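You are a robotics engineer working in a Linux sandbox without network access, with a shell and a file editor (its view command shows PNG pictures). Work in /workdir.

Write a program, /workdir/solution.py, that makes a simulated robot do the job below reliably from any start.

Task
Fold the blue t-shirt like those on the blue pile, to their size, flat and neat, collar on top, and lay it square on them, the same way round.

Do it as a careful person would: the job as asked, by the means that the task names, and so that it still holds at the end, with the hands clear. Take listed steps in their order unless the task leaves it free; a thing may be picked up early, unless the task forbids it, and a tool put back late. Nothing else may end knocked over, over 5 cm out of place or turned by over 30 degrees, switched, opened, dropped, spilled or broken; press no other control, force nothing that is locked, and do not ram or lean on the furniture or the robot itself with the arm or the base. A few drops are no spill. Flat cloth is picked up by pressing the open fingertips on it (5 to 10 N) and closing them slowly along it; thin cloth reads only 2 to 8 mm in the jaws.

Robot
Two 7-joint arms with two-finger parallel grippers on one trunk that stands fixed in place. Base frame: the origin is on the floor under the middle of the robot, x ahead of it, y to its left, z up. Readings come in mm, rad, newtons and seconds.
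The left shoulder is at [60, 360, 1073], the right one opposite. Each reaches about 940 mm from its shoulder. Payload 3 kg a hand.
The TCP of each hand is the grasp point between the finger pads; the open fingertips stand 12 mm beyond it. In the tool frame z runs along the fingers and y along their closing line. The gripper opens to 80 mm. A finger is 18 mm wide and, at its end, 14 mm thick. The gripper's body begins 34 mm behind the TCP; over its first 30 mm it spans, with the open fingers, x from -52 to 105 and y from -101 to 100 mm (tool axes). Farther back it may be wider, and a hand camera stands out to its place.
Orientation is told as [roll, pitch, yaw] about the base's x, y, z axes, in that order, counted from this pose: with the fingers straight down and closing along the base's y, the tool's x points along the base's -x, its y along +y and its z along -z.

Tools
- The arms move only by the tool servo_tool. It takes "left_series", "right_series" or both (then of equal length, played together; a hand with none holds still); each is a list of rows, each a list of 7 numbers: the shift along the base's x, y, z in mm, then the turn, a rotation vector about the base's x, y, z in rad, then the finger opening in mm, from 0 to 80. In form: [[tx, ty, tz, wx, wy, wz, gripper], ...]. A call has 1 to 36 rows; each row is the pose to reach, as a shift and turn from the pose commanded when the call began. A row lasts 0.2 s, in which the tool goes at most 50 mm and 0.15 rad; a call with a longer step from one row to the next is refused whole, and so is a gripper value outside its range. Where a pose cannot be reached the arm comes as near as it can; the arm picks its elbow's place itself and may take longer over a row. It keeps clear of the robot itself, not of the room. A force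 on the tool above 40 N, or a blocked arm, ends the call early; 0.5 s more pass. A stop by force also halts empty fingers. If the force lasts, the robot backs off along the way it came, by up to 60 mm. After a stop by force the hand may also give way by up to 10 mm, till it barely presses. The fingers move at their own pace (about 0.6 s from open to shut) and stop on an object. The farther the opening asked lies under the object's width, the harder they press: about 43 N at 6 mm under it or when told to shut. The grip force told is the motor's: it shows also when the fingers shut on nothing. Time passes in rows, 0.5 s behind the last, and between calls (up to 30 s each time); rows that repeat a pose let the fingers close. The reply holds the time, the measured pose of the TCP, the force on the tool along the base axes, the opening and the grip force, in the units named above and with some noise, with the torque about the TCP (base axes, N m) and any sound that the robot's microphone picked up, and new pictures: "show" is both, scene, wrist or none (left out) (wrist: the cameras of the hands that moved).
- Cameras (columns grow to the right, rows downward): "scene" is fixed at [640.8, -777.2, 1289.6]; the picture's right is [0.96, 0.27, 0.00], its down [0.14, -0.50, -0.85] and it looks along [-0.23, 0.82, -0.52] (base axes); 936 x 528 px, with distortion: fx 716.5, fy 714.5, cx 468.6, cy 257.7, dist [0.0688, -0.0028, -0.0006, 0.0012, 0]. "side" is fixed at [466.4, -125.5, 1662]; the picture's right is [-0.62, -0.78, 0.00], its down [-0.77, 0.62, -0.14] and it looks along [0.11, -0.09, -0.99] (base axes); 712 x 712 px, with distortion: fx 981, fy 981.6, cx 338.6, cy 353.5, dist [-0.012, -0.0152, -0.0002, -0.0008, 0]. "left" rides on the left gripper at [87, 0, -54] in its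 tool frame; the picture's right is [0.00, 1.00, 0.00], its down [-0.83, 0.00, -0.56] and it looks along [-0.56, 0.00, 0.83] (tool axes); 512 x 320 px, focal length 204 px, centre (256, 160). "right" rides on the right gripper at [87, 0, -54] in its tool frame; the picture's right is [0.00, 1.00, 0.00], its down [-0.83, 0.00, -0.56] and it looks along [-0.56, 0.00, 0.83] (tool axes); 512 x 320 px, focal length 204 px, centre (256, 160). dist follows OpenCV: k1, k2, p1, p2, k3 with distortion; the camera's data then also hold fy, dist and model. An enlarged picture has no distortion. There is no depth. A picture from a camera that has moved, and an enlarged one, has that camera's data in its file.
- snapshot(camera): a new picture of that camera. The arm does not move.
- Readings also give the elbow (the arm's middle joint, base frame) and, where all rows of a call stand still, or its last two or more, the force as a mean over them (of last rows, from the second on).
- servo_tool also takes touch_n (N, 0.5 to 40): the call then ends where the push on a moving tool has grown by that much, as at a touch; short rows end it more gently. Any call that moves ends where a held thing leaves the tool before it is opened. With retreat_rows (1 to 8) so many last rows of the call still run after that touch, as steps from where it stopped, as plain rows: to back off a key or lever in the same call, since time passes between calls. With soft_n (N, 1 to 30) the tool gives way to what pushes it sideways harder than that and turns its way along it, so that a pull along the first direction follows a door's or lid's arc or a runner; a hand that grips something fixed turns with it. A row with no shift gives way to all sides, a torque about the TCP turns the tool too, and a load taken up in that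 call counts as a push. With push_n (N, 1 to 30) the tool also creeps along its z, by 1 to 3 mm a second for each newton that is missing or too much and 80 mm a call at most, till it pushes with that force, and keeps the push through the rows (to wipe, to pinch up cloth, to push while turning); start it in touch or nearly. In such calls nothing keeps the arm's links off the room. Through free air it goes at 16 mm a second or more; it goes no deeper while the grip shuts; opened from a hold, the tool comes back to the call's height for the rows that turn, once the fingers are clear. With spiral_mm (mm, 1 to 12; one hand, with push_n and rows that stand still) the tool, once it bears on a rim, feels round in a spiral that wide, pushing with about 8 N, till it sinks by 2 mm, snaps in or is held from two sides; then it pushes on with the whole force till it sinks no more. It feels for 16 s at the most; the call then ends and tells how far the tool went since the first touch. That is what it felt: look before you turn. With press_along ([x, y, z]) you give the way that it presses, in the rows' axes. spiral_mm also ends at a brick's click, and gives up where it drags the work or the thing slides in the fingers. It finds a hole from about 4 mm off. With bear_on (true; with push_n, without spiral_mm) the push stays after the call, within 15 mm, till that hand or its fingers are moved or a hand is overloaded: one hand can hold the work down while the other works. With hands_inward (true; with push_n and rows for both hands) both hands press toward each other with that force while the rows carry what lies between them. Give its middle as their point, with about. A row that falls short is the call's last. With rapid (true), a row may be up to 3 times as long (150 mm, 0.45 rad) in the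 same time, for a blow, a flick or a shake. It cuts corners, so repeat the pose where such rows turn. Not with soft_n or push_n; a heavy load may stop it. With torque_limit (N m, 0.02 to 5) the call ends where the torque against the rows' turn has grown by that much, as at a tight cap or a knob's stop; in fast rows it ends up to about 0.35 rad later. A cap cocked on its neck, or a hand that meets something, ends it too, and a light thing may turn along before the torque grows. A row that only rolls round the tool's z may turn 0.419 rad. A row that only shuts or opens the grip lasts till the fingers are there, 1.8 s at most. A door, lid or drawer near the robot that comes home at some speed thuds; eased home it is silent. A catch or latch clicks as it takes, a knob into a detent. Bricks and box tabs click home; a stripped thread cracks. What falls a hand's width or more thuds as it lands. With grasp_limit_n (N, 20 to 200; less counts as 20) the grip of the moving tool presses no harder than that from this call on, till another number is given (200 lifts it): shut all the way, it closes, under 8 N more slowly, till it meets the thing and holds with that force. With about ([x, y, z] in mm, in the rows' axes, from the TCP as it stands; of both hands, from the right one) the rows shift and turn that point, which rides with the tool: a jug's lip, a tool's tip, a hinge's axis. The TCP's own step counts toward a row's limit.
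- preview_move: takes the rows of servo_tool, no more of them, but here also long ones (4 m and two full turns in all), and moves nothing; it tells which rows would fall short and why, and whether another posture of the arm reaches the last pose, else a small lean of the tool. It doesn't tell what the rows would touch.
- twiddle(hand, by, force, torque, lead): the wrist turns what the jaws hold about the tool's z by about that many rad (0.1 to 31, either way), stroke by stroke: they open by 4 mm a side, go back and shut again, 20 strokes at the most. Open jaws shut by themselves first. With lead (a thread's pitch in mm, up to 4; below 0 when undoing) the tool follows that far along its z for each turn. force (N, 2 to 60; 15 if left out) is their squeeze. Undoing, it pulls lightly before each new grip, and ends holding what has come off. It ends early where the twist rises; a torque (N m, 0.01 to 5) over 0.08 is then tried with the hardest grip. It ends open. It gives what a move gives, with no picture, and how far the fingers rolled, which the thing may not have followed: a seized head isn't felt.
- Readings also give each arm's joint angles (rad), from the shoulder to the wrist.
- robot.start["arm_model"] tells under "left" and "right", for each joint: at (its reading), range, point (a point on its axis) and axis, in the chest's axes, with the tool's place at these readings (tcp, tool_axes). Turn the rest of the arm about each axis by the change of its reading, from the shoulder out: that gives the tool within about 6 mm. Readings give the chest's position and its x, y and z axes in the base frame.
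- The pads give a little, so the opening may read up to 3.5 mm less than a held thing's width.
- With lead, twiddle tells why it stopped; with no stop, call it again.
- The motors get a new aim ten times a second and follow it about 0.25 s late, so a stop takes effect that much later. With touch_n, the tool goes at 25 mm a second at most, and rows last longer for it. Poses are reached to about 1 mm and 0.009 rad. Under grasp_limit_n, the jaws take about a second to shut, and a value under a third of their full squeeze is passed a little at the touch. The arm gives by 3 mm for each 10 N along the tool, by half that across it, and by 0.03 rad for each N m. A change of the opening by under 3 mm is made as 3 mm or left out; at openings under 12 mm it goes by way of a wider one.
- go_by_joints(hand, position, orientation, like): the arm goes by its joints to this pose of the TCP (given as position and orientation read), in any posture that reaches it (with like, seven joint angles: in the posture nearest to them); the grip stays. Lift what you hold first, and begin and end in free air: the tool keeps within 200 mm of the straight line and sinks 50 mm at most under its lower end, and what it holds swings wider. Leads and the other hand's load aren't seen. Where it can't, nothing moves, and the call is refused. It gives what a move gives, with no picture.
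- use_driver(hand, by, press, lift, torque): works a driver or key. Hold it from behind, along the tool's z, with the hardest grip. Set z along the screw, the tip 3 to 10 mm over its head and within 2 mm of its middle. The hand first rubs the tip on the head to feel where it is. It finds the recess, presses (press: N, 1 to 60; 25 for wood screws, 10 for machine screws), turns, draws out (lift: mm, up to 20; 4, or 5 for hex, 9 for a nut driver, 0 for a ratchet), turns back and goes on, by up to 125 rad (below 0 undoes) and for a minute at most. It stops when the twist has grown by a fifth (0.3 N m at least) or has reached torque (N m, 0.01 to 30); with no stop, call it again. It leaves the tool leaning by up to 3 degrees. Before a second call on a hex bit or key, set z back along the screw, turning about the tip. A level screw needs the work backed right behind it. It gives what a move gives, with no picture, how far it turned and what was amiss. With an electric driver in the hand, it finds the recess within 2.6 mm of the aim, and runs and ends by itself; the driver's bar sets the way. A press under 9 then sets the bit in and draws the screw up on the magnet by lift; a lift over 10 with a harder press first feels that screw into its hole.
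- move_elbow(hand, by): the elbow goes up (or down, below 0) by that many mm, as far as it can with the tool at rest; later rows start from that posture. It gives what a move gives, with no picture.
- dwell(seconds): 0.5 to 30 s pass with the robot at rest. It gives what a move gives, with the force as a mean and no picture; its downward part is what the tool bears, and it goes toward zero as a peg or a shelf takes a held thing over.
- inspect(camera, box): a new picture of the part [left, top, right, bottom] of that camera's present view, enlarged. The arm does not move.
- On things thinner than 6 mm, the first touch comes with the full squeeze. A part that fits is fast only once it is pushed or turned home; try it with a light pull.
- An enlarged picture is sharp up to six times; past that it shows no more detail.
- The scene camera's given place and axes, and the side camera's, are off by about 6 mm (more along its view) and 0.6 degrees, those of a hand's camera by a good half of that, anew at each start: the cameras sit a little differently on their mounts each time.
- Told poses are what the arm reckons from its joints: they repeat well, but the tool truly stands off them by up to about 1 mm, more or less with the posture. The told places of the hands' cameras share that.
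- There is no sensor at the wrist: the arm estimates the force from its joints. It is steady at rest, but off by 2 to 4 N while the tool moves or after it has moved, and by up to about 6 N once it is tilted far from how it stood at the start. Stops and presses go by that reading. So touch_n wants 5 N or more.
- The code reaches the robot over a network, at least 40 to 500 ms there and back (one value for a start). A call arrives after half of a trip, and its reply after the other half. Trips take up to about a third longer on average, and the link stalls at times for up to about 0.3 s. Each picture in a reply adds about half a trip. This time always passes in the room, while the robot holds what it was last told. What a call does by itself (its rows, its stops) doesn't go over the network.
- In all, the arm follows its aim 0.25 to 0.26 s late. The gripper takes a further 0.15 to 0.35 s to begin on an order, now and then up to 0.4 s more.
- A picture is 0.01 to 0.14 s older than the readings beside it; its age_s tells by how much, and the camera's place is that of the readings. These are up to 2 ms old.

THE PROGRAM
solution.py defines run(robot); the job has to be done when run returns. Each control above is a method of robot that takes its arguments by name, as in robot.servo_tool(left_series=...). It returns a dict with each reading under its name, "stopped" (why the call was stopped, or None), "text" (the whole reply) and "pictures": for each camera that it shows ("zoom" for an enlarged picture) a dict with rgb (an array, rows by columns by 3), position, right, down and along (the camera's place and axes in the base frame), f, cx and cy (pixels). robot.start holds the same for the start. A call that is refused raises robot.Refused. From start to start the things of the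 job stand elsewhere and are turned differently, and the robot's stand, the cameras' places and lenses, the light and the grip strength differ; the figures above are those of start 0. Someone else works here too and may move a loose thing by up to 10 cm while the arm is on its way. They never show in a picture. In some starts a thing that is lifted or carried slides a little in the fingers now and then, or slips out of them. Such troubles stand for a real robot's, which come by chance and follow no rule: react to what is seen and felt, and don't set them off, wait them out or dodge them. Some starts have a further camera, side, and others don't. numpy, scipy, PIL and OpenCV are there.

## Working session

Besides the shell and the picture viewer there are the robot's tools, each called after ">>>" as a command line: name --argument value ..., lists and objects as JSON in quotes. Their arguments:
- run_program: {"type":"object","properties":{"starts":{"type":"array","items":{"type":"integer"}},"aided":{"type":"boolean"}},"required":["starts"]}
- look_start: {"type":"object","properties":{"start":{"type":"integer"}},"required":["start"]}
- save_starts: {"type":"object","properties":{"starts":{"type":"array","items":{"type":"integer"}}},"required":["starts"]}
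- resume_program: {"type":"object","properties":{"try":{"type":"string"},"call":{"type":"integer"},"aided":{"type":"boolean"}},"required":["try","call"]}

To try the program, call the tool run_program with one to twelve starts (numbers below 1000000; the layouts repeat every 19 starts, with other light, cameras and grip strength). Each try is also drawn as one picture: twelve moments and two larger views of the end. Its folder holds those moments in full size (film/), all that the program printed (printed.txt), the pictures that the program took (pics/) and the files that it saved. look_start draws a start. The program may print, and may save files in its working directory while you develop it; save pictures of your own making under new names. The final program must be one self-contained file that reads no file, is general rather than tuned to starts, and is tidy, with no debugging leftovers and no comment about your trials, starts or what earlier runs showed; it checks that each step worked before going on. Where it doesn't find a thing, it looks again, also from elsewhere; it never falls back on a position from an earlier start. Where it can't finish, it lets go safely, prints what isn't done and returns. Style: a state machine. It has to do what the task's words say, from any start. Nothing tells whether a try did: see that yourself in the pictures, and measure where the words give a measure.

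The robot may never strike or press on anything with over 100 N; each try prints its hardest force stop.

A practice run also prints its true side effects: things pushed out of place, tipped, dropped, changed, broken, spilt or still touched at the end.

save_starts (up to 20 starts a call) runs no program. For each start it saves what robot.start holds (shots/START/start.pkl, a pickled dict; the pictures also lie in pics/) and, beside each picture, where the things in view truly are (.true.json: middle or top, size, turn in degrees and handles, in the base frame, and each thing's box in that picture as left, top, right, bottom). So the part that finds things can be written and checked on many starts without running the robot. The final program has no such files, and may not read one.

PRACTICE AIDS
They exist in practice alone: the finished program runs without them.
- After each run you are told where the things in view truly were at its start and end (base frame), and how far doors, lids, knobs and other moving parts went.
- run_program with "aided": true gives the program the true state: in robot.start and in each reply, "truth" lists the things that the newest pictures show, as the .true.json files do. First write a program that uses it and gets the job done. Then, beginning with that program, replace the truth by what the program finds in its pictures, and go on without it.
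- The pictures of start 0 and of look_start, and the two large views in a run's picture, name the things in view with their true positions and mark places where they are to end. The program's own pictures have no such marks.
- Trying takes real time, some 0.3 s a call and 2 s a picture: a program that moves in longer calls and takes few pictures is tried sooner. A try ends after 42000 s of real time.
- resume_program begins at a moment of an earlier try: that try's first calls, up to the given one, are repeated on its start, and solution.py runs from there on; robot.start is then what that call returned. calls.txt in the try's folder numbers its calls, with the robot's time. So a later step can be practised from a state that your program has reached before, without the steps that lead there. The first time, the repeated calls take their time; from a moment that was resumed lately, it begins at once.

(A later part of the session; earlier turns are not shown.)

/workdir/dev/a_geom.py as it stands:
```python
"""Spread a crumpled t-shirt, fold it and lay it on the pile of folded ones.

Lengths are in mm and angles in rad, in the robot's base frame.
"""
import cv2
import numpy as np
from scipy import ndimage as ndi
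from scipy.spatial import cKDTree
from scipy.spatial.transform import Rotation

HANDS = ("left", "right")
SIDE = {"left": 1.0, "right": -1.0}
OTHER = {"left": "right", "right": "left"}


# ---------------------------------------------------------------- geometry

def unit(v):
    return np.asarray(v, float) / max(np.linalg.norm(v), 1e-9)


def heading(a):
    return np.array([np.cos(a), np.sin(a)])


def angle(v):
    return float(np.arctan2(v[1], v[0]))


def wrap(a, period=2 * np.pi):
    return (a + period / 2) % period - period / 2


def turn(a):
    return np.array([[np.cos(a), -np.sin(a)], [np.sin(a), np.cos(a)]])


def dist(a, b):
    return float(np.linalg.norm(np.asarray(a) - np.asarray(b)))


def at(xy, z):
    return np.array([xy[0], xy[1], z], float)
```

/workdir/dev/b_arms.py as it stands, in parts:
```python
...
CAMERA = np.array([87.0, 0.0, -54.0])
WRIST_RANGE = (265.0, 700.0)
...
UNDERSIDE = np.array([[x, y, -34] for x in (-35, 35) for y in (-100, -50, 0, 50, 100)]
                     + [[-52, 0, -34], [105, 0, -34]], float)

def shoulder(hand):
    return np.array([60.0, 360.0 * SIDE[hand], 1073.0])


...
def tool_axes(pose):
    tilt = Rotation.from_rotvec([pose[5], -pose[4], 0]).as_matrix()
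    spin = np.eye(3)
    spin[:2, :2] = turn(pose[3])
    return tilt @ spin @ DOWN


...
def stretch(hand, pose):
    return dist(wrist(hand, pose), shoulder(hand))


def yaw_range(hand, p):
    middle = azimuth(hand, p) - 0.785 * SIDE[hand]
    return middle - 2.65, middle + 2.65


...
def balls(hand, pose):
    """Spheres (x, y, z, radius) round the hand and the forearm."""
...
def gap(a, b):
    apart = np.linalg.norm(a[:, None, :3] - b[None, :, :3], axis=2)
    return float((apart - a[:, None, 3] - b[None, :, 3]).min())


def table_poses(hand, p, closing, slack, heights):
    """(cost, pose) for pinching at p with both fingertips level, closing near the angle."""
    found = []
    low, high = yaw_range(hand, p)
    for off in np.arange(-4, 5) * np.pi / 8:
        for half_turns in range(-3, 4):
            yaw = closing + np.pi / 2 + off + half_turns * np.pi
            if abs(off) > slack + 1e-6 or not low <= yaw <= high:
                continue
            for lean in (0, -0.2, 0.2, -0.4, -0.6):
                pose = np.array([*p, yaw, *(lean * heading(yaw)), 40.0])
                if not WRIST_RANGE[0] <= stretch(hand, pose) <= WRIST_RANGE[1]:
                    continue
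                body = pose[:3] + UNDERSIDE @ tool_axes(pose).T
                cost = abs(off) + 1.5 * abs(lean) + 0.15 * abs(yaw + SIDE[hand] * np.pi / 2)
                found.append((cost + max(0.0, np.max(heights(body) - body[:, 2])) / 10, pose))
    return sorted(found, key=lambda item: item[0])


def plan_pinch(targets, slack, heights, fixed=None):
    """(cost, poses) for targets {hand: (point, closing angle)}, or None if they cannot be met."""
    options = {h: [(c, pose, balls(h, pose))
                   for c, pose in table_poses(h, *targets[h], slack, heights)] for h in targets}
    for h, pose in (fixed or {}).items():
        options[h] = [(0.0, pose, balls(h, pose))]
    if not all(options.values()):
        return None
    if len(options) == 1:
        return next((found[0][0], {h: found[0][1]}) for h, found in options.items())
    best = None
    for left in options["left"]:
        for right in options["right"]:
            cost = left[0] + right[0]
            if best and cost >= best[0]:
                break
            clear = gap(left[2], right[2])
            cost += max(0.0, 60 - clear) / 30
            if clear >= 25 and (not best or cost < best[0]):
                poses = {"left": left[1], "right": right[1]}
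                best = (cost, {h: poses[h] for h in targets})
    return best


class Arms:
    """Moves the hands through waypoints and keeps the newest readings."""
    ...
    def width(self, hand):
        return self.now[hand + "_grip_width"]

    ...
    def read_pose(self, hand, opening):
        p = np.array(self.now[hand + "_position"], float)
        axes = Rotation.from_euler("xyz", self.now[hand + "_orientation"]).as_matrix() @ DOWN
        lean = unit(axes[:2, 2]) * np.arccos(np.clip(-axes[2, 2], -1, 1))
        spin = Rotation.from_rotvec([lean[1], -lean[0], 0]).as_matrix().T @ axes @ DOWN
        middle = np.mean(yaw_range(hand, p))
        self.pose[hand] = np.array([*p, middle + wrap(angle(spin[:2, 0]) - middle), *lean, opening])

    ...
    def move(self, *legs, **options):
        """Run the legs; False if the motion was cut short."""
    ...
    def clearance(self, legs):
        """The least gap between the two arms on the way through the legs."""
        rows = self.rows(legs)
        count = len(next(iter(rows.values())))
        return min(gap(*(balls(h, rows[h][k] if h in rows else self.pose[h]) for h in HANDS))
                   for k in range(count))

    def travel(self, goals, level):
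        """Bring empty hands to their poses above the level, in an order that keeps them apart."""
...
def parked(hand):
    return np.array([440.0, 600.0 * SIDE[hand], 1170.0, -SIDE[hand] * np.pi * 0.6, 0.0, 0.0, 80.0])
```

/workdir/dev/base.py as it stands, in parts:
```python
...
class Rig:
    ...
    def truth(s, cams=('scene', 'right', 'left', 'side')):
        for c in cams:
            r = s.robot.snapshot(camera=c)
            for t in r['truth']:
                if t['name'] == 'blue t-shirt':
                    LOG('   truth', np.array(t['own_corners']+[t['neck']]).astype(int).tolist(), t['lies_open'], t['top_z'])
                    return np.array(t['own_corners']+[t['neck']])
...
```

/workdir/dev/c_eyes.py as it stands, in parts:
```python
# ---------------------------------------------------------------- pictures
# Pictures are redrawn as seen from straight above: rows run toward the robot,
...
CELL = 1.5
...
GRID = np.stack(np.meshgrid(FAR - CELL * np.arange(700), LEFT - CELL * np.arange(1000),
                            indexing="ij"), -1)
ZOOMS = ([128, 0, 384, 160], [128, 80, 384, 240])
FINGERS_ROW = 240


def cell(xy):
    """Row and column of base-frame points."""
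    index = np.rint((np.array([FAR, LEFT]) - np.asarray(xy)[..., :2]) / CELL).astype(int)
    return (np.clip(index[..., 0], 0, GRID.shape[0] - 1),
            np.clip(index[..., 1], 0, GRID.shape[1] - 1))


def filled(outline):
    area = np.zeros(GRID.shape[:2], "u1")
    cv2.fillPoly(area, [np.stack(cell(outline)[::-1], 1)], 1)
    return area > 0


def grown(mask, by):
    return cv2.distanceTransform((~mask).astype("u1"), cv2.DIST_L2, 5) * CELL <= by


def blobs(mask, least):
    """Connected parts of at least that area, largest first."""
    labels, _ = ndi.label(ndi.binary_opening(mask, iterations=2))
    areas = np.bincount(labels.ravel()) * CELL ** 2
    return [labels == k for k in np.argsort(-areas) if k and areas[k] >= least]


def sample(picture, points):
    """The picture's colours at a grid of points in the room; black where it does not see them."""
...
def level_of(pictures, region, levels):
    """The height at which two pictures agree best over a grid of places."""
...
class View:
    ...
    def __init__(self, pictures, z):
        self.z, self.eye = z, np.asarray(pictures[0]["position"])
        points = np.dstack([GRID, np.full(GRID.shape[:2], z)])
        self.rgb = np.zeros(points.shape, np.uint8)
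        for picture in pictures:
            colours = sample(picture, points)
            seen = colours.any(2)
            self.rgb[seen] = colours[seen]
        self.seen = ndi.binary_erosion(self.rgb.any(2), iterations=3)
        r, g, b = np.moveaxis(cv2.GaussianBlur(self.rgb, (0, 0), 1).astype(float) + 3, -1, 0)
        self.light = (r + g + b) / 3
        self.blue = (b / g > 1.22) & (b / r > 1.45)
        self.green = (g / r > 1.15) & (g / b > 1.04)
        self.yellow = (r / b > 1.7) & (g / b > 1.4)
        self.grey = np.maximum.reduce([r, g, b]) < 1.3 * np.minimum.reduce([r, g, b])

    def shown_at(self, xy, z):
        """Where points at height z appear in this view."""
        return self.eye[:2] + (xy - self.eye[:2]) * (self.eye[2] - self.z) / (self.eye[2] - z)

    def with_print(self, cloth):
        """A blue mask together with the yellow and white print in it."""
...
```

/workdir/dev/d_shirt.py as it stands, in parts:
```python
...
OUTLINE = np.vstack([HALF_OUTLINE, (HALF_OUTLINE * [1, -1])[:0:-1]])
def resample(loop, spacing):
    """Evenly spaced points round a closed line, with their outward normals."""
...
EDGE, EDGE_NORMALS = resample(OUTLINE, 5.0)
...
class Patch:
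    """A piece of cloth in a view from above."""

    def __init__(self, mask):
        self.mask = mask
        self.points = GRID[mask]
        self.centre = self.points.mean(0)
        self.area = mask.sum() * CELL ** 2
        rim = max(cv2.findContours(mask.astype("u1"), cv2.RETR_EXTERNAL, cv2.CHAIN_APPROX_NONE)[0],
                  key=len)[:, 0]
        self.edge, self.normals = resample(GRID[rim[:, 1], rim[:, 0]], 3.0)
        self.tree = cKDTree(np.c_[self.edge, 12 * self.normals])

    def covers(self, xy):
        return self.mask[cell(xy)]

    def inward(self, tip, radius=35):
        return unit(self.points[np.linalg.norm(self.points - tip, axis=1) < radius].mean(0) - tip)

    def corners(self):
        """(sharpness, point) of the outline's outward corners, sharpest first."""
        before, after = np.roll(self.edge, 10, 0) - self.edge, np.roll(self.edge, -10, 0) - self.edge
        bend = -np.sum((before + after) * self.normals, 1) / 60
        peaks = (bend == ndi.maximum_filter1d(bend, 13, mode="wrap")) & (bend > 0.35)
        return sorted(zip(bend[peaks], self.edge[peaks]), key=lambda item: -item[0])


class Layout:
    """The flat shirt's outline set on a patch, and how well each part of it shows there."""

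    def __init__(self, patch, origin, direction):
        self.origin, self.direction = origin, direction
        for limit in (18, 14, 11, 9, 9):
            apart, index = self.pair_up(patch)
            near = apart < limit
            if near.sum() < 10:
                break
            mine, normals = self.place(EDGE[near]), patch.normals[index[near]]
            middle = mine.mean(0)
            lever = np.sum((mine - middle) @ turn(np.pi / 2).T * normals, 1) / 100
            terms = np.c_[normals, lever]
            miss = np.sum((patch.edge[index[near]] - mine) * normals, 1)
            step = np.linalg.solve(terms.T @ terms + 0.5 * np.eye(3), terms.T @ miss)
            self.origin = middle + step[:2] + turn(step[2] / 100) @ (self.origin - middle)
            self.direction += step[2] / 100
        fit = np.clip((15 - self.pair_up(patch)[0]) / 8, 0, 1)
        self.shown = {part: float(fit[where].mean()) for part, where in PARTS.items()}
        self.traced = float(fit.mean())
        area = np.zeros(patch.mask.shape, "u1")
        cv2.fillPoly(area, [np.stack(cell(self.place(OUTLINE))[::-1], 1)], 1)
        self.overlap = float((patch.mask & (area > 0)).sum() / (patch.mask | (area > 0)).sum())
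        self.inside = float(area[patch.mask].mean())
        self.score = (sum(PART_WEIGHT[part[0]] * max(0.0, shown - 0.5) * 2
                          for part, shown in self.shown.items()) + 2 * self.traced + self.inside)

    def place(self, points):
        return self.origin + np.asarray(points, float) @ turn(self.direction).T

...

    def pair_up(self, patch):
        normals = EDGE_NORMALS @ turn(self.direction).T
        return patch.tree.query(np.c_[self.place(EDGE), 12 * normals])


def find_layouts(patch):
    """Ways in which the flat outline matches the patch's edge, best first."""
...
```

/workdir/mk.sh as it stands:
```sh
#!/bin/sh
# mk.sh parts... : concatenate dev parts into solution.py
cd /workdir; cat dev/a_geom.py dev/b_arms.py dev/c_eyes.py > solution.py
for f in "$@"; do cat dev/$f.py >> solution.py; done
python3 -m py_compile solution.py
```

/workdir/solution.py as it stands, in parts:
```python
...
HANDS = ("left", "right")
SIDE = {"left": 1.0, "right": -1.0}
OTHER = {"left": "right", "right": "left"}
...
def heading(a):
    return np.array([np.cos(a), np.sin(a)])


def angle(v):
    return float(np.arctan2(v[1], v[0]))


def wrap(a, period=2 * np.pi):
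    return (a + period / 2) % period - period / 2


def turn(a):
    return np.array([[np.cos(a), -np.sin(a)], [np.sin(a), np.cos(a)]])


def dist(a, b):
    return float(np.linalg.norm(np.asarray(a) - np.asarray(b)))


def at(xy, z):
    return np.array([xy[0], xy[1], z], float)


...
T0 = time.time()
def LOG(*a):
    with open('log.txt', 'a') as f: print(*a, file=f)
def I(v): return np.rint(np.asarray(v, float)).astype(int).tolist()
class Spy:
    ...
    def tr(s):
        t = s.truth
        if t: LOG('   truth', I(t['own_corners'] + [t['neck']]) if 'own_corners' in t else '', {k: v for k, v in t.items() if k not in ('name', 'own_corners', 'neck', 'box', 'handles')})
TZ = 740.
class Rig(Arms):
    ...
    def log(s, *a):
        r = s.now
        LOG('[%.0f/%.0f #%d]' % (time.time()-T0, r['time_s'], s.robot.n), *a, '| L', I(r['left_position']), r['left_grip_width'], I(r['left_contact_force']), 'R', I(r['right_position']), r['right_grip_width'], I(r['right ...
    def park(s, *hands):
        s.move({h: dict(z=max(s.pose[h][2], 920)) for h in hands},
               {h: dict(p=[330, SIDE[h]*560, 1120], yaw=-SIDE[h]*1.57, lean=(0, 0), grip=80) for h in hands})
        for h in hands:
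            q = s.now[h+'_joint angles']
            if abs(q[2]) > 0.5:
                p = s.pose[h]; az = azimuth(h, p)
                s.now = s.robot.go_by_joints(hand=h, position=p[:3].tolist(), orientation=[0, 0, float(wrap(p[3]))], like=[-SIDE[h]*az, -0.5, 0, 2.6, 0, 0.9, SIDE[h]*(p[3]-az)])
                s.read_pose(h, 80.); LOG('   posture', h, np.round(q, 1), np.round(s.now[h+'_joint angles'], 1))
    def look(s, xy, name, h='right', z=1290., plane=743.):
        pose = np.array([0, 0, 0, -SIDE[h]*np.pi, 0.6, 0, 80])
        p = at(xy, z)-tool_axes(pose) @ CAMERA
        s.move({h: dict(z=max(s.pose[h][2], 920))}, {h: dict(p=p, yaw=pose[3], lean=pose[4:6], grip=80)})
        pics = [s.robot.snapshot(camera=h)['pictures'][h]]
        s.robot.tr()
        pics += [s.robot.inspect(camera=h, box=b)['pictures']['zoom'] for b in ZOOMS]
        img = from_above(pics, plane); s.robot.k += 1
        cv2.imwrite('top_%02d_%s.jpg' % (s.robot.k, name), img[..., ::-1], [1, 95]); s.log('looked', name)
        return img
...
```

```bash
cd /workdir && python3 - <<'E'
s=open('dev/b_arms.py').read()
a=s.index('def table_poses'); b=s.index('def plan_pinch')
s=s[:a]+'''def yaw_to_close(hand, direction):
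    """The handiest yaw at which the fingers close along a direction."""
    usual = -SIDE[hand] * 1.7
    return usual + wrap(angle(direction) + np.pi / 2 - usual, np.pi)


def table_poses(hand, p, wish, slack, heights):
    """(cost, pose) for pinching at p with level fingertips, closing within slack of yaw wish."""
    found = []
    low, high = yaw_range(hand, p)
    for change in np.arange(-15, 16) * np.pi / 8:
        yaw, off = wish + change, abs(wrap(change, np.pi))
        if off > slack + 1e-6 or not low <= yaw <= high:
            continue
        for lean in (0, -0.2, 0.2, -0.4, -0.6):
            pose = np.array([*p, yaw, *(lean * heading(yaw)), 40.0])
            if WRIST_RANGE[0] <= stretch(hand, pose) <= WRIST_RANGE[1]:
                body = pose[:3] + UNDERSIDE @ tool_axes(pose).T
                sunk = max(0.0, np.max(heights(body) - body[:, 2]))
                found.append((off + 0.15 * abs(change) + 1.5 * abs(lean) + sunk / 10, pose))
    return sorted(found, key=lambda item: item[0])


'''+s[b:]
s=s.replace("{hand: (point, closing angle)}","{hand: (point, yaw)}")
open('dev/b_arms.py','w').write(s)
s=open('dev/c_eyes.py').read()
a=s.index("        for picture in pictures:\n            colours = sample"); b=s.index("        self.light =")
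s=s[:a]+'''        for picture in pictures:
            colours = sample(picture, points)
            seen = colours.any(2)
            both = seen & self.rgb.any(2)
            exposure = self.rgb[both].mean() / colours[both].mean() if both.any() else 1.0
            self.rgb[seen] = np.clip(colours[seen] * exposure, 0, 255)
        self.seen = ndi.binary_erosion(self.rgb.any(2), iterations=3)
        r, g, b = np.moveaxis(cv2.GaussianBlur(self.rgb, (0, 0), 1).astype(float) + 3, -1, 0)
        mat = (g > 1.12 * r) & (g > b)
        if mat.sum() > 5000:
            r = r * np.clip(np.median(g[mat] / r[mat]) / MAT_TINT[0], 0.85, 1.15)
            b = b * np.clip(np.median(g[mat] / b[mat]) / MAT_TINT[1], 0.85, 1.15)
'''+s[b:]
s=s.replace("FINGERS_ROW = 240\n","FINGERS_ROW = 240\nMAT_TINT = (1.29, 1.15)  # green over red and over blue, in white light\n")
s=s.replace("(g / r > 1.15) & (g / b > 1.04)","(g / r > 1.13) & (g / b > 1.05)")
open('dev/c_eyes.py','w').write(s)
s=open('dev/d_shirt.py').read()
s=s.replace('''    def __init__(self, mask):
        self.mask = mask
''','''    def __init__(self, view, blue):
        self.mask = mask = view.with_print(blue)
        gears = blobs(view.yellow & mask, 300)
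        self.gear = GRID[gears[0]].mean(0) if gears else None
''')
s=s.replace('''    def corners(self):''','''    def inside_edge(self, near, depth):
        """The point that deep inside the nearest bit of the edge."""
        rim = self.edge[np.argmin(np.linalg.norm(self.edge - near, axis=1))]
        return rim + depth * self.inward(rim)

    def corners(self):''')
s=s.replace('''class Layout:
    """The flat shirt's outline set on a patch, and how well each part of it shows there."""

    def __init__(self, patch, origin, direction):
        self.origin, self.direction = origin, direction
''','''class Frame:
    """Coordinates on the table: along a direction from an origin, and across to its left."""

    def __init__(self, origin, direction):
        self.origin, self.direction = np.asarray(origin, float), direction

    def place(self, points):
        return self.origin + np.asarray(points, float) @ turn(self.direction).T

    def own(self, points):
        return (np.asarray(points, float) - self.origin) @ turn(self.direction)


class Oblong(Frame):
    """The rectangle of a folded patch, from the middle of its end that lies against the direction."""

    def __init__(self, patch, direction):
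        for _ in range(3):
            off = wrap(np.arctan2(*patch.normals.T[::-1]) - direction - np.pi / 2, np.pi)
            direction += np.mean(off[np.abs(off) < 0.3]) if (np.abs(off) < 0.3).any() else 0.0
        edge, normals = patch.edge @ turn(direction), patch.normals @ turn(direction)

        def side(axis, sign):
            return np.median(edge[sign * normals[:, axis] > 0.8, axis])

        near, left, right = side(0, -1), side(1, 1), side(1, -1)
        super().__init__(turn(direction) @ [near, (left + right) / 2], direction)
        self.length, self.width = edge[:, 0].max() - near, left - right
        self.fill = patch.area / (self.length * self.width)

    def outline(self):
        return self.place([[a * self.length, c * self.width / 2]
                           for a, c in ((0, 1), (1, 1), (1, -1), (0, -1))])


class Layout(Frame):
    """The flat shirt's outline set on a patch, and how well each part of it shows there."""

    def __init__(self, patch, origin, direction):
        super().__init__(origin, direction)
''')
a=s.index("        area = np.zeros(patch.mask.shape"); b=s.index("        self.score =")
s=s[:a]+'''        area = filled(self.place(OUTLINE))
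        self.overlap = float((patch.mask & area).sum() / (patch.mask | area).sum())
        self.inside = float(area[patch.mask].mean())
'''+s[b:]
a=s.rindex("    def place(self, points):"); b=s.index("    def pair_up")
s=s[:a]+s[b:]
s=s.replace('''    def covers(self, xy):
        return self.mask[cell(xy)]

''','')
open('dev/d_shirt.py','w').write(s)
E
cat > dev/e_job.py <<'E'
# ---------------------------------------------------------------- the job

TOUCH = 13.0  # height of the TCP when the fingertips touch
COLLAR_SIDE = np.array([52.0, 125.0])
SLEEVE_TIP = np.array([104.0, 246.0])
HEM_CORNER = np.array([427.0, 165.0])
SHIRT_LENGTH = 427.0
MOST_LIFTS = 30


def report(*words):
    print(*words)


def box_points(along, across):
    return resample([[along[0], -across], [along[1], -across], [along[1], across], [along[0], across]], 25)[0]


class Job:
    """The state machine: each state does one step, checks it and returns the next state."""

    def __init__(self, robot):
        self.robot, self.arms = robot, Arms(robot)
        self.holding = set()
        self.lifts = self.ropes = self.regrips = 0
        self.table = self.mat = self.pile = self.pile_top = None
        self.view = self.shirt = self.held_line = None
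        self.clutter = self.room = None
        self.done = False

    # ------------------------------------------------------------ looking

    def go(self, goals):
        """Take hands to their poses; one that is idle and empty goes aside."""
        idle = {h: parked(h) for h in HANDS if h not in goals and h not in self.holding}
        level = self.table + 160 if self.table else max(self.arms.pose[h][2] for h in HANDS)
        return self.arms.travel({**idle, **goals}, level)

    def photograph(self, hand, eye, zooms=ZOOMS):
        """Pictures with the hand's camera looking straight down from eye."""
        pose = np.array([0, 0, 0, -SIDE[hand] * np.pi, 0.6, 0, 80])
        pose[:3] = eye - tool_axes(pose) @ CAMERA
        other = balls(OTHER[hand], self.arms.pose[OTHER[hand]])
        while self.holding and gap(balls(hand, pose), other) < 50 and abs(pose[1] - eye[1]) < 250:
            pose[1] += 25 * SIDE[hand]
        self.go({hand: pose})
        whole = dict(self.robot.snapshot(camera=hand)["pictures"][hand])
        whole["rgb"] = whole["rgb"][:FINGERS_ROW]
        return [whole] + [self.robot.inspect(camera=hand, box=box)["pictures"]["zoom"] for box in zooms]

    def look(self, hand="right", above=3.0):
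        """See the work place anew, and find the shirt in it."""
        y = self.middle[1] + (70 if self.holding else 0)
        for eye in ([self.edge + 130, y], [self.edge + 230, y - 100], [self.edge + 230, y + 200]):
            view = View(self.photograph(hand, at(eye, self.table + 550)), self.table + above)
            pile = self.pile.outline()
            pile = filled(cv2.convexHull(np.vstack([pile, view.shown_at(pile, self.pile_top)]).astype("f4"))[:, 0])
            cloth = blobs(view.blue & ~grown(pile, 10) & self.worktop, 4000)
            if cloth:
                self.view, self.shirt = view, Patch(view, cloth[0])
                if not self.holding:
                    self.map_clutter(view, self.shirt.mask)
                return self.shirt
        self.shirt = None
        return None

    def map_clutter(self, view, shirt):
        """Note what else stands on the table, and how much room is left round it."""
        things = view.seen & ~view.green & ~view.grey & ~grown(shirt, 8) & (GRID[..., 0] > self.edge + 15)
        self.clutter = self.clutter & ~(view.seen & ~grown(shirt, 8))
        for thing in blobs(things, 150):
            self.clutter |= thing
        taken = self.clutter | filled(self.pile.outline()) | (~self.worktop & (GRID[..., 0] > self.edge))
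        self.room = CELL * (ndi.distance_transform_edt(~taken) - ndi.distance_transform_edt(taken))

    def heights(self, points):
        """How high things may stand at these places."""
        own = self.pile.own(points[:, :2])
        on_pile = (own[:, 0] > -15) & (own[:, 0] < self.pile.length + 15) & (np.abs(own[:, 1]) < self.pile.width / 2 + 15)
        return np.where(on_pile, self.pile_top + 5, self.table + 55 * self.clutter[cell(points)])

    def find_spot(self, footprint, reaches, directions, nearest):
        """The frame in which a footprint keeps clearest of other things and within the arms' reach.

        reaches holds (hand, point, farthest); the frame's origin may come as near as nearest
        to the table's edge.
        """
        origins = GRID[::7, ::7].reshape(-1, 2)
        origins = origins[(origins[:, 0] >= self.edge + nearest) & (origins[:, 0] < self.edge + 160)
                          & (np.abs(origins[:, 1] - self.middle[1]) < 400)]
        best = (np.inf, None)
        for direction in directions:
            places = origins[:, None] + footprint @ turn(direction).T
            cost = np.sum(np.clip(30 - self.room[cell(places)], 0, None) ** 2, 1) / 40
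            cost += np.sum(np.clip(self.edge + 20 - places[..., 0], 0, None), 1) / 15
            cost += 40 * abs(direction - np.mean(directions))
            for hand, point, farthest in reaches:
                away = np.linalg.norm(origins + turn(direction) @ point - shoulder(hand)[:2], axis=1)
                cost += 2 * np.clip(away - farthest, 0, None) + 0.3 * np.clip(380 - away, 0, None)
                cost += 0.1 * np.clip(away - farthest + 80, 0, None)
            if cost.min() < best[0]:
                best = (cost.min(), Frame(origins[np.argmin(cost)], direction))
        return best[1]

    # ------------------------------------------------------------ handling

    def plan(self, grips, slack=np.pi / 2, base=None):
        """(cost, poses) for pinching at {hand: (place, yaw)}, or None."""
        z = (base or self.table) + TOUCH + 2
        return plan_pinch({h: (at(xy, z), yaw) for h, (xy, yaw) in grips.items()}, slack, self.heights,
                          {h: self.arms.pose[h] for h in self.holding})

    def plan_pair(self, left, right, slack=np.pi / 2, base=None):
        """A pinch with both hands, each closing across the line between them."""
        line = np.pi / 2 + wrap(angle(left - right) - np.pi / 2)
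        if not -0.5 < line < np.pi + 0.5:
            return None
        return self.plan({"left": (left, line - np.pi), "right": (right, line)}, slack, base)

    def pinch(self, poses, opening=36.0):
        """Press the open fingertips on the cloth and close them; True if every hand has cloth."""
        arms = self.arms
        self.lifts += 1
        high = {h: np.r_[pose[:2], pose[2] + 150, pose[3:6], opening] for h, pose in poses.items()}
        if not (self.go(high) and arms.move({h: {"z": poses[h][2] + 70} for h in poses})):
            return False
        for hand, pose in poses.items():
            for _ in range(2):
                arms.move({hand: {"z": pose[2] - 12}, "step": 20}, touch_n=5)
                if arms.pose[hand][2] < pose[2] + 30:
                    break
        still = {h: {} for h in poses}
        arms.move({**still, "rows": 2}, {**{h: {"grip": 0} for h in poses}, "rows": 5},
                  {**still, "rows": 2}, push_n=7)
        self.holding |= set(poses)
        return self.has_cloth(poses)

    def has_cloth(self, hands):
        return all(self.arms.width(h) > 0.6 for h in hands)

    def carry(self, *legs, **options):
        """Move with cloth in the fingers; True if it is still there."""
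        return self.arms.move(*legs, **options) and self.has_cloth(self.holding)

    def let_go(self, hands, opening=30.0):
        hands = list(hands)
        self.holding -= set(hands)
        if hands:
            self.arms.move({**{h: {"grip": opening} for h in hands}, "rows": 1},
                           {**{h: {} for h in hands}, "rows": 3},
                           {**{h: {"z": self.arms.pose[h][2] + 60} for h in hands}, "step": 25})

    def pair_leg(self, middle, line, span, z, twist, **options):
        """A leg that has the hands span apart on a line, each turned by twist from it."""
        return {**{h: {"p": at(middle + SIDE[h] * span / 2 * heading(line), z), "yaw": line + twist[h],
                       "lean": (0, 0)} for h in HANDS}, **options}

    def hang_and_lay(self, spot, depth, span=None):
        """Let the cloth hang from both hands, then draw it out on the table toward the spot.

        Without a span the hands part until the cloth is taut.
        """
        arms = self.arms
        left, right = arms.place("left")[:2], arms.place("right")[:2]
        middle, apart = (left + right) / 2, dist(left, right)
        line, aim = np.pi / 2 + wrap(angle(left - right) - np.pi / 2), spot.direction + np.pi / 2
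        top, over = self.table + depth + 50, spot.place([depth - 100, 0])
        wide = span or max(apart, 240)
        for twist in ({h: arms.pose[h][3] - line for h in HANDS}, {"left": -np.pi, "right": 0.0}):
            legs = [{h: {"z": self.table + 150} for h in HANDS}]
            legs += [self.pair_leg(middle + (over - middle) * t, line + (aim - line) * t, apart + (wide - apart) * t,
                                   self.table + (top - self.table) * (0.6 + 0.4 * min(1, 3 * t)), twist)
                     for t in np.linspace(0, 1, 5)]
            if arms.clearance(legs[2:]) > 15:
                break
        if not self.carry(*legs):
            return False
        if span is None:
            arms.move(self.pair_leg(over, aim, 540, top, twist, step=20), touch_n=6)
            span = dist(arms.place("left"), arms.place("right")) - 20
            if span > 420:
                depth = min(depth, 340)

        def leg(along, height, **options):
            return self.pair_leg(spot.place([along, 0]), aim, span, self.table + height, twist, **options)

        far = depth + 30
        while far > 250 and max(dist(leg(far, 0)[h]["p"][:2], shoulder(h)[:2]) for h in HANDS) > 905:
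            far -= 10
        return self.carry(leg(far, depth + 50), leg(far, depth + 50, rows=3), leg(far - 10, depth, step=30),
                          leg(far - 55, depth - 35, step=30), leg(30, 50, step=35), leg(0, 25, step=20))

    def side_spot(self):
        """Where to lay the shirt when it is held along one side."""
        held = Frame((SLEEVE_TIP + HEM_CORNER) / 2, angle(SLEEVE_TIP - HEM_CORNER) + np.pi / 2)
        points = held.own(EDGE[::5]) * [1, -1]
        shoulders = held.own(COLLAR_SIDE * [[1, 1], [1, -1]]) * [1, -1]
        reaches = [("left", [0, 170], 820), ("right", [0, -170], 820), ("left", [400, 170], 890),
                   ("left", [330, 60], 840), ("left", shoulders[1], 840), ("right", shoulders[0], 840)]
        return self.find_spot(points, reaches, np.linspace(-0.5, 0.1, 7), -60)

    def fold_spot(self):
        """Where to lay the shirt, collar first, for folding it."""
        reaches = [(h, [400, 125 * SIDE[h]], 890) for h in HANDS]
        reaches += [(h, [15, 70 * SIDE[h]], 780) for h in HANDS]
        spot = self.find_spot(EDGE[::5], reaches, np.linspace(-0.4, 0.4, 9), 15)
        return Frame(spot.place([COLLAR_SIDE[0], 0]), spot.direction)

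    # ------------------------------------------------------------ states

    def survey(self):
        """Find the table's height, the mat and the table's edge."""
        z = max(self.arms.pose[h][2] for h in HANDS)
        for x, y in ((520, -60), (680, 150), (450, -300)):
            pictures = [self.photograph("right", np.array([x, y - shift, 1290.0]), ())[0] for shift in (0, 150)]
            region = GRID[cell([x + 300, 0])[0]:cell([x - 50, 0])[0], cell([0, y + 150])[1]:cell([0, y - 300])[1]]
            table = level_of(pictures, region, np.arange(min(z, 1000) - 500, min(z, 1000) - 50, 6.0))
            view = View(pictures, table)
            mats = blobs(ndi.binary_closing(view.green, iterations=3), 60000)
            if mats:
                low, high = np.percentile(GRID[mats[0]], [0.2, 99.8], axis=0)
                self.table, self.edge = table, low[0] - 20
                self.middle = (low + high) / 2 + [0, 130]
                self.worktop = np.all((GRID > low - [150, 0]) & (GRID < high + [80, 330]), axis=2)
                self.clutter = np.zeros_like(self.worktop)
                self.view = view
                return self.find_pile
        report("Not done: the table's mat was not found.")
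        return None

    def measure_pile(self, near):
        """Look at the pile from straight above; False if nothing like it lies there."""
        pictures = [self.photograph("left", at(near - [90, shift], self.table + 480), ZOOMS[not zoom:] if zoom else ())
                    for shift, zoom in ((-100, False), (0, True))]
        rows, columns = cell([near + 65, near - 65])
        top = level_of([p[0] for p in pictures], GRID[rows[0]:rows[1], columns[0]:columns[1]],
                       self.table + np.arange(10, 130, 4.0))
        view = View(pictures[1], top)
        for cloth in blobs(view.blue, 15000):
            patch = Patch(view, cloth)
            if patch.gear is None or dist(patch.centre, near) > 170:
                continue
            box = cv2.boxPoints(cv2.minAreaRect(patch.points.astype("f4")))
            long_side = max(box[1] - box[0], box[2] - box[1], key=np.linalg.norm)
            pile = Oblong(patch, angle(long_side * np.sign(long_side @ (patch.centre - patch.gear))))
            if pile.fill > 0.85 and 1.05 < pile.length / pile.width < 1.45:
                self.pile, self.pile_top = pile, top
                return True
        return False

    def find_pile(self):
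        """Tell the pile from the crumpled shirt by its straight sides."""
        for attempt in range(2):
            patches = [Patch(self.view, cloth) for cloth in blobs(self.view.blue, 8000)]
            for patch in sorted(patches, key=lambda p: -p.area / np.prod(cv2.minAreaRect(p.points.astype("f4"))[1])):
                if self.measure_pile(self.view.eye[:2] + (patch.centre - self.view.eye[:2]) * 0.93):
                    return self.assess
            self.view = View(self.photograph("left", at([self.edge + 200, self.middle[1] + 300], self.table + 550), ()), self.table)
        report("Not done: the pile of folded shirts was not found.")
        return None

    def assess(self):
        """With empty hands, see how the shirt lies and choose the next step."""
        self.let_go(self.holding)
        if self.lifts > MOST_LIFTS:
            report("Not done: the shirt could not be spread, folded and laid on the pile.")
            return None
        if not self.look():
            report("Not done: the shirt was not found.")
            return None
        return self.choose_by_outline() or self.hang_by_corner

    def choose_by_outline(self):
        """The next state if the shirt's outline can be told in the newest view, else None."""
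        shirt = self.shirt
        if shirt.area < 75000:
            return None
        self.layout = layout = find_layouts(shirt)[0]
        if layout.score < 3.3:
            return None
        if self.holding:
            return self.assess
        gear = None if shirt.gear is None else layout.own(shirt.gear)
        face_up = gear is not None and dist(gear, [135, 0]) < 80
        flat = layout.overlap > 0.86 and min(layout.shown["hem", s] for s in (1, -1)) > 0.5
        if flat and not face_up and abs(wrap(layout.direction)) < 0.6:
            return self.fold_sides
        sides = {"left": -1 if face_up else 1, "right": 1 if face_up else -1}
        if layout.overlap > 0.7 and min(layout.shown["shoulder", s] for s in (1, -1)) > 0.4:
            places = [shirt.inside_edge(layout.place([40, 131 * sides[h]]), 14) for h in HANDS]
            self.grip = self.plan_pair(*places)
            if self.grip:
                return self.lay_by_shoulders
        options = []
        for side in (1, -1):
            tips = [self.corner_near(layout.place(p * [1, side]), 50) for p in (SLEEVE_TIP, HEM_CORNER)]
            if all(tip is not None for tip in tips):
                places = [tip + 18 * shirt.inward(tip) for tip in tips]
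                plan = self.plan_pair(*places)
                if plan:
                    shown = layout.shown["sleeve", side] + layout.shown["hem", side]
                    options.append((0.2 * plan[0] - shown, plan))
        if options:
            self.grip = min(options, key=lambda option: option[0])[1]
            return self.lay_by_side
        return None

    def corner_near(self, place, within):
        return next((tip for _, tip in self.shirt.corners() if dist(tip, place) < within), None)

    def best_corner(self, hand, merit):
        """Poses for pinching the corner of most merit that the hand can get at."""
        best = (-np.inf, None)
        for sharpness, tip in self.shirt.corners():
            inward = self.shirt.inward(tip)
            place = tip + 20 * inward
            if place[0] < self.edge + 15 or any(dist(tip, self.arms.place(h)[:2]) < 140 for h in self.holding):
                continue
            plan = self.plan({hand: (place, yaw_to_close(hand, inward))})
            if plan and sharpness + merit(tip) - 0.03 * plan[0] > best[0]:
                best = (sharpness + merit(tip) - 0.03 * plan[0], plan[1])
        return best[1]

    def hang_by_corner(self):
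        """Take a corner in the right hand, away from the print if that shows."""
        gear = self.shirt.gear
        self.ropes = 0
        merit = (lambda tip: 0.0) if gear is None else (lambda tip: dist(tip, gear) / 400)
        self.grip = self.best_corner("right", merit)
        return self.draw_out

    def draw_out(self):
        """Hang the shirt from the right hand and draw it out along the table's edge."""
        if not self.holding and not (self.grip and self.pinch(self.grip)):
            self.lifts += 1
            return self.assess
        self.ropes += 1
        reaches = [("right", [380, 0], 860), ("left", [400, 0], 800), ("right", [0, 0], 800)]
        spot = self.find_spot(box_points((-20, 430), 85), reaches, np.pi / 2 + np.linspace(-0.2, 0.2, 5), 70)

        def leg(along, height, **options):
            return {"right": {"p": at(spot.place([along, 0]), self.table + height), "lean": (0, 0)}, **options}

        self.go({})
        if not self.carry({"right": {"z": self.table + 300}}, {"right": {**leg(380, 580)["right"], "yaw": 1.0}},
                          leg(380, 580, rows=2), leg(345, 490), leg(0, 150, step=35)):
            return self.recover
        return self.take_tail

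    def take_tail(self):
        """Take the drawn-out shirt by its other end; the right hand is to have the hem."""
        if not self.look("left"):
            return self.recover
        held, gear = self.arms.place("right")[:2], self.shirt.gear
        length = np.linalg.norm(self.shirt.points - held, axis=1).max()
        by_hem = self.ropes > 1 if gear is None else length - dist(gear, held) < 205
        if by_hem or self.ropes > 2:
            self.grip = self.best_corner("left", lambda tip: dist(tip, held) / 150)
            self.regrips = 0
            return self.spread
        self.carry({"right": {"z": self.table + 60}})
        self.let_go(["right"], 60)
        self.grip = self.best_corner("right", lambda tip: dist(tip, held) / 150)
        return self.draw_out

    def spread(self):
        """Add the left hand's pinch to the right one's and lay the shirt out between them."""
        if not self.grip:
            return self.recover
        self.regrips += 1
        if not self.pinch(self.grip):
            self.let_go(["left"])
            return self.take_far_corner
        self.held_line = self.side_spot()
        if not self.hang_and_lay(self.held_line, 450):
            return self.recover
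        self.let_go(["left"])
        return self.take_far_corner

    def take_far_corner(self):
        """A corner that hung lowest is a true one, and a neighbour of the one still held."""
        if self.regrips > 3 or not self.look("left"):
            return self.assess
        known = self.choose_by_outline()
        if known:
            return known
        held = self.arms.place("right")[:2]
        self.grip = self.best_corner("left", lambda tip: (tip[0] - self.edge) / 300 + dist(tip, held) / 500)
        return self.spread if self.grip else self.assess

    def recover(self):
        """After a slip, lower what is still held onto the free part of the table."""
        self.let_go([h for h in self.holding if not self.has_cloth([h]) or len(self.holding) > 1 and h == "left" and self.has_cloth(["right"])], 60)
        for hand in list(self.holding):
            self.go({})
            spot = self.find_spot(box_points((0, 260), 130), [(hand, [130, 0], 780)], [0.0], 30)
            self.arms.move({hand: {"p": at(spot.place([200, 0]), max(self.arms.pose[hand][2], self.table + 400))}},
                           {hand: {"p": at(spot.place([60, 0]), self.table + 110)}})
        return self.assess

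    def lay_by_side(self):
        if not self.pinch(self.grip[1]):
            return self.assess
        return self.assess if self.hang_and_lay(self.side_spot(), 450) else self.recover

    def lay_by_shoulders(self):
        if not self.pinch(self.grip[1]):
            return self.assess
        return self.assess if self.hang_and_lay(self.fold_spot(), 380, 2 * COLLAR_SIDE[1] - 4) else self.recover

E
cat > dev/f_fold.py <<'E'
    def fold_sides(self):
        """Fold each side over by its sleeve."""
        layout = self.layout
        for side in (1, -1):
            source = np.array([128.0, 213.0])
            place = self.shirt.inside_edge(layout.place([132, 227 * side]), 13)
            across = heading(layout.direction + np.pi / 2)
            plans = [self.plan({h: (place, yaw_to_close(h, across))}) for h in HANDS]
            plans = [plan for plan in plans if plan]
            if not plans:
                return self.hang_by_corner
            poses = min(plans, key=lambda plan: plan[0])[1]
            if not self.pinch(poses, 32):
                return self.assess
            hand, = poses
            target = layout.place([source[0] - 8, side * (self.pile.width + 8 - source[1])])
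            legs = [{hand: {"p": at(place + (target - place) * (1 - np.cos(t)) / 2,
                                    self.table + TOUCH + 16 * t / np.pi + 70 * np.sin(t))}, "step": 25}
                    for t in np.linspace(0, np.pi, 9)[1:]]
            if not self.carry(*legs):
                return self.assess
            self.let_go([hand], 24)
        return self.fold_in_half

    def fold_in_half(self):
        """Draw the strip toward the robot and lay its collar end over its hem."""
        if not self.look():
            return self.assess
        strip = Oblong(self.shirt, self.layout.direction)
        own = strip.own(self.shirt.edge)
        hem = np.median(own[(own[:, 0] > 300) & (np.abs(own[:, 1]) < 60), 0])
        strip = Frame(strip.place([hem - SHIRT_LENGTH, 0]), strip.direction)
        places = {h: self.shirt.inside_edge(strip.place([17, 70 * SIDE[h]]), 12) for h in HANDS}
        plan = self.plan_pair(places["left"], places["right"], 0.4)
        if not plan or not self.pinch(plan[1], 32):
            return self.assess
        held = {h: strip.own(places[h]) for h in HANDS}
        upper = self.pile.length - 5 - np.mean([held[h][0] for h in HANDS])
        crease = self.pile.length - 2
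        back = 30
        while back < 170 and max(dist(strip.place([crease + upper - back, held[h][1]]), shoulder(h)[:2]) for h in HANDS) > 820:
            back += 10

        def leg(along, height):
            return {**{h: {"p": at(strip.place([along, held[h][1] + 2 * SIDE[h]]), self.table + height), "lean": (0, 0)} for h in HANDS},
                    "step": 25}

        crease -= back
        legs = [leg(held["left"][0] - back + 8, 55)]
        legs += [leg(crease - upper * 0.9 * np.cos(t), 25 + 0.8 * upper * np.sin(t)) for t in np.linspace(0.6, 2.6, 6)]
        if not self.carry(*legs, leg(crease + upper - 12, 38)):
            return self.recover
        self.let_go(HANDS, 24)
        self.folded = strip.direction
        return self.put_on_pile

    def put_on_pile(self):
        """Take the packet by the corners of its fold and draw it out on the pile."""
        self.measure_pile(self.pile.place([self.pile.length / 2, 0]))
        if not self.look(above=15):
            return self.assess
        packet = Oblong(self.shirt, self.folded)
        half = packet.width / 2 - 22
        own = packet.own(self.shirt.edge)
        places = {}
        for h in HANDS:
            rim = own[np.abs(own[:, 1] - half * SIDE[h]) < 6, 0].min()
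            places[h] = packet.place([rim + 18, half * SIDE[h]])
        plan = self.plan_pair(places["left"], places["right"], 0.1)
        if not plan or not self.pinch(plan[1], 52):
            return self.assess
        twist = {h: self.arms.pose[h][3] - packet.direction - np.pi / 2 for h in HANDS}
        span = dist(places["left"], places["right"]) + 4
        length = packet.length - 18
        target = Frame(self.pile.place([(self.pile.length - packet.length) / 2 + 18, 0]), self.pile.direction)

        def leg(frame, along, z, **options):
            return self.pair_leg(frame.place([along, 0]), frame.direction + np.pi / 2, span, z, twist, **options)

        top = self.pile_top + length + 45
        far = length + 15
        while far > 120 and max(dist(leg(target, far, 0)[h]["p"][:2], shoulder(h)[:2]) for h in HANDS) > 915:
            far -= 5
        if not self.carry(leg(packet, 40, self.table + 90, step=25), leg(packet, 130, self.table + 200, step=30), leg(packet, 150, top, step=30),
                          leg(target, far, top, step=35), leg(target, far, top, rows=4),
                          leg(target, far - 5, self.pile_top + length + 10, step=20),
                          leg(target, far - 45, self.pile_top + length - 20, step=25),
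                          leg(target, 25, self.pile_top + 55, step=25), leg(target, 0, self.pile_top + 26, step=15)):
            return self.recover
        self.let_go(HANDS, 44)
        return self.check

    def check(self):
        View(self.photograph("left", at(self.pile.place([self.pile.length / 2, 0]) - [90, 0], self.table + 480)), self.pile_top + 15)
        self.done = True
        return None


def run(robot):
    job = Job(robot)
    state = job.survey
    while state:
        state = state()
    job.let_go(job.holding)
    job.go({})
E
cat > dev/y_hooks.py <<'E'
def report(*w): LOG('REPORT', *w)
_J = Job; _V = View; CUR = {}
class View(_V):
    def __init__(s, pictures, z):
        super().__init__(pictures, z)
        if len(pictures) > 2:
            job = CUR['job']; job.robot.k += 1
            cv2.imwrite('top_%02d_%s.jpg' % (job.robot.k, CUR['last']), s.rgb[..., ::-1], [1, 95])
def state_line(job, *a):
    r = job.arms.now
    LOG('[%.0f/%.0f #%d]' % (time.time()-T0, job.robot.t, job.robot.n), *a)
class Job(_J):
    def __init__(s, robot): super().__init__(Spy(robot)); CUR['job'] = s; CUR['last'] = 'start'
    def pinch(s, poses, *a):
        ok = super().pinch(poses, *a); r = s.arms.now; CUR['last'] = CUR['state']
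        LOG('   pinch', {h[0]: (I(r[h+'_position']), r[h+'_grip_width'], np.round(p[3:6], 1).tolist(), round(r[h+'_joint angles'][2], 1)) for h, p in poses.items()})
        return ok
    def look(s, *a, **k):
        p = super().look(*a, **k); t = s.robot.truth
        if p: LOG('   look %d area %d gear %s' % (s.robot.k, p.area/1000, None if p.gear is None else I(p.gear)), t and (I(t['own_corners']+[t['neck']]) if 'own_corners' in t else '', t.get('lies_open'), t.get('top_z')))
        return p
    def choose_by_outline(s):
        s.layout = None; n = super().choose_by_outline(); L = s.layout
        if L: LOG('   layout %.2f iou %.2f' % (L.score, L.overlap), I(L.origin), '%.2f' % wrap(L.direction), ' '.join('%s%+d:%.1f' % (p[0][:2], p[1], v) for p, v in L.shown.items()))
        return n
    def find_spot(s, *a):
        f = super().find_spot(*a); LOG('   spot', I(f.origin), '%.2f' % f.direction); return f
    def measure_pile(s, near):
        ok = super().measure_pile(near); p = s.pile
        LOG('   pile', ok, p and (I(p.place([p.length/2, 0])), '%.1f' % (np.degrees(p.direction)-90), I([p.width, p.length]), '%.2f' % p.fill, s.pile_top), 'table', s.table, 'edge %.0f' % s.edge); return ok
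    def let_go(s, hands, *a):
        if hands: LOG('   let go', {h[0]: (I(s.arms.place(h)), s.arms.width(h)) for h in hands})
        return super().let_go(hands, *a)
def run(robot):
    job = Job(robot); state = getattr(job, FIRST) if isinstance(FIRST, str) else FIRST(job)
    try:
        while state and time.time()-T0 < TLIMIT:
            CUR['state'] = state.__name__; state_line(job, state.__name__)
            state = state()
        job.let_go(job.holding); job.go({}); job.robot.tr()
    except Exception:
        import traceback; LOG(traceback.format_exc())
FIRST = 'survey'; TLIMIT = 3000
E
./mk.sh d_shirt e_job f_fold x_dev y_hooks; echo 'TLIMIT=1' >> /dev/null; sed -i 's/TLIMIT = 3000/TLIMIT = 100/' solution.py
```

```text
(no output)
```

>>> run_program --starts '[33,35]' --aided true

```text
start 33: the program ran to its end; ended at 62 s after 30 calls; force stops 0; side effects: none; picture: runs/012_start33/film.png
truly, at the start (base frame, mm): blue t-shirt middle [475.0, 61.0, 762.0], its own corners (two of the hem, then the upper outer ends) [[426.0, 35.0, 743.0], [479.0, 67.0, 742.0], [511.0, 0.0, 741.0], [426.0, 174.0, 741.0]], the middle of its top edge [519.0, 98.0, 742.0], 22% lying open; folded blue t-shirt middle [386.0, 326.0, 771.0], turned -98.0 degrees; folded blue t-shirt middle [396.0, 322.0, 750.0], turned -101.0 degrees; yellow cloth middle [505.0, -317.0, 761.0], its own corners [[440.0, -256.0, 741.0], [394.0, -318.0, 761.0], [612.0, -394.0, 743.0], [551.0, -206.0, 743.0]], 24% lying open; wing strut middle [590.0, 525.0, 792.0], turned -90.0 degrees; blue pilot middle [478.0, 522.0, 758.0], turned -90.0 degrees; wing strut middle [590.0, 563.0, 792.0], turned -90.0 degrees; red pilot middle [338.0, 522.0, 758.0], turned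 -90.0 degrees; wooden propeller middle [544.0, 582.0, 768.0], turned -90.0 degrees; brass sleeve middle [478.0, 582.0, 762.0], turned -90.0 degrees; wing strut middle [590.0, 601.0, 792.0], turned -90.0 degrees; strut block middle [568.0, 582.0, 755.0], turned -90.0 degrees; wing thumb nut middle [408.0, 572.0, 746.0], turned -90.0 degrees
truly, at the end (base frame, mm): blue t-shirt middle [419.0, -83.0, 760.0], its own corners (two of the hem, then the upper outer ends) [[427.0, -245.0, 748.0], [406.0, -8.0, 741.0], [434.0, 131.0, 742.0], [404.0, -176.0, 741.0]], the middle of its top edge [403.0, -56.0, 745.0], 29% lying open; wing thumb nut middle [408.0, 572.0, 746.0], turned -90.0 degrees; wing thumb nut middle [408.0, 632.0, 746.0], turned -90.0 degrees; red tail fin middle [328.0, 612.0, 768.0], turned -82.0 degrees; red pilot middle [338.0, 522.0, 758.0], turned -90.0 degrees; strut block middle [568.0, 582.0, 755.0], turned -90.0 degrees

start 35: the program ran to its end; ended at 53 s after 23 calls; force stops 0; side effects: none; picture: runs/012_start35/film.png
truly, at the start (base frame, mm): blue t-shirt middle [583.0, -279.0, 762.0], its own corners (two of the hem, then the upper outer ends) [[536.0, -308.0, 743.0], [586.0, -272.0, 742.0], [624.0, -336.0, 741.0], [525.0, -170.0, 742.0]], the middle of its top edge [624.0, -238.0, 742.0], 22% lying open; folded blue t-shirt middle [534.0, -9.0, 771.0], turned -112.0 degrees; folded blue t-shirt middle [544.0, -5.0, 750.0], turned -115.0 degrees; red pilot middle [438.0, 172.0, 758.0], turned -90.0 degrees; blue pilot middle [578.0, 172.0, 758.0], turned -90.0 degrees; wing strut middle [690.0, 175.0, 792.0], turned -90.0 degrees; wing thumb nut middle [508.0, 222.0, 746.0], turned -90.0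 degrees; brass sleeve middle [578.0, 232.0, 762.0], turned -90.0 degrees; yellow cloth middle [606.0, -667.0, 761.0], its own corners [[540.0, -606.0, 741.0], [494.0, -668.0, 761.0], [712.0, -744.0, 743.0], [651.0, -555.0, 743.0]], 24% lying open; wing strut middle [690.0, 213.0, 792.0], turned -90.0 degrees; wooden propeller middle [644.0, 232.0, 768.0], turned -90.0 degrees; red tail fin middle [428.0, 262.0, 768.0], turned -82.0 degrees; strut block middle [668.0, 232.0, 755.0], turned -90.0 degrees; wing thumb nut middle [508.0, 282.0, 746.0], turned -90.0 degrees; wing strut middle [690.0, 251.0, 792.0], turned -90.0 degrees; brass sleeve middle [578.0, 282.0, 762.0], turned -90.0 degrees
truly, at the end (base frame, mm): blue t-shirt middle [445.0, -447.0, 760.0], its own corners (two of the hem, then the upper outer ends) [[420.0, -522.0, 742.0], [474.0, -401.0, 741.0], [472.0, -241.0, 741.0], [431.0, -581.0, 741.0]], the middle of its top edge [393.0, -352.0, 759.0], 31% lying open; biplane fuselage middle [568.0, 477.0, 812.0], turned -90.0 degrees; yellow cloth middle [606.0, -667.0, 761.0], its own corners [[540.0, -606.0, 741.0], [494.0, -668.0, 761.0], [712.0, -744.0, 743.0], [651.0, -555.0, 743.0]], 24% lying open
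```

```bash
cd /workdir && for d in $(ls -d runs/* | tail -2); do echo $d; cut -c1-260 $d/log.txt; done
```

```text
runs/012_start33
[0/0 #0] survey
[6/8 #4] find_pile
   pile False None table 736.0 edge 284
   !! #12 left hand out of reach, approached as far as the arm can: row 1
   !! #15 left hand out of reach, approached as far as the arm can: row 1
   pile True ([384, 327], '-98.1', [178, 188], '0.95', 775.0) table 736.0 edge 284
[16/23 #18] assess
   look 3 area 32 gear None ([[426, 35, 743], [479, 67, 742], [511, 0, 741], [426, 174, 741], [519, 98, 742]], 0.22, 805.0)
[21/28 #22] hang_by_corner
[21/28 #22] draw_out
   pinch {'r': ([424, 162, 761], 1.2, [0.3, 0.0, 0.0], 0.2)}
   spot [426, -219] 1.57
   let go {'r': ([426, -219, 886], 1.2)}
   truth [[427, -245, 748], [406, -8, 741], [434, 131, 742], [404, -176, 741], [403, -56, 745]] {'centre': [419.0, -83.0, 760.0], 'corners': [[367.0, -225.0, 757.0], [467.0, -239.0, 749.0], [479.0, 105.0, 742.0], [424.0, 125.0, 749.0]], 'top_z': 802.0, 'lies_o
runs/012_start35
[0/0 #0] survey
   !! #2 left hand out of reach, approached as far as the arm can: row 1
[6/9 #5] find_pile
   pile True ([536, -12], '-112.0', [176, 206], '0.97', 779.0) table 749.0 edge 344
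[12/16 #11] assess
   look 2 area 31 gear None ([[536, -308, 743], [586, -272, 742], [624, -336, 741], [525, -170, 742], [624, -238, 742]], 0.22, 805.0)
[15/21 #15] hang_by_corner
[15/21 #15] draw_out
   pinch {'r': ([523, -194, 763], 2.9, [0.4, 0.0, 0.0], 0.1)}
   spot [446, -555] 1.57
   let go {'r': ([446, -555, 899], 2.5)}
   truth [[420, -522, 742], [474, -401, 741], [472, -241, 741], [431, -581, 741], [393, -352, 759]] {'centre': [445.0, -447.0, 760.0], 'corners': [[415.0, -609.0, 752.0], [469.0, -615.0, 746.0], [486.0, -235.0, 742.0], [473.0, -228.0, 745.0]], 'top_z': 806.0, 
```

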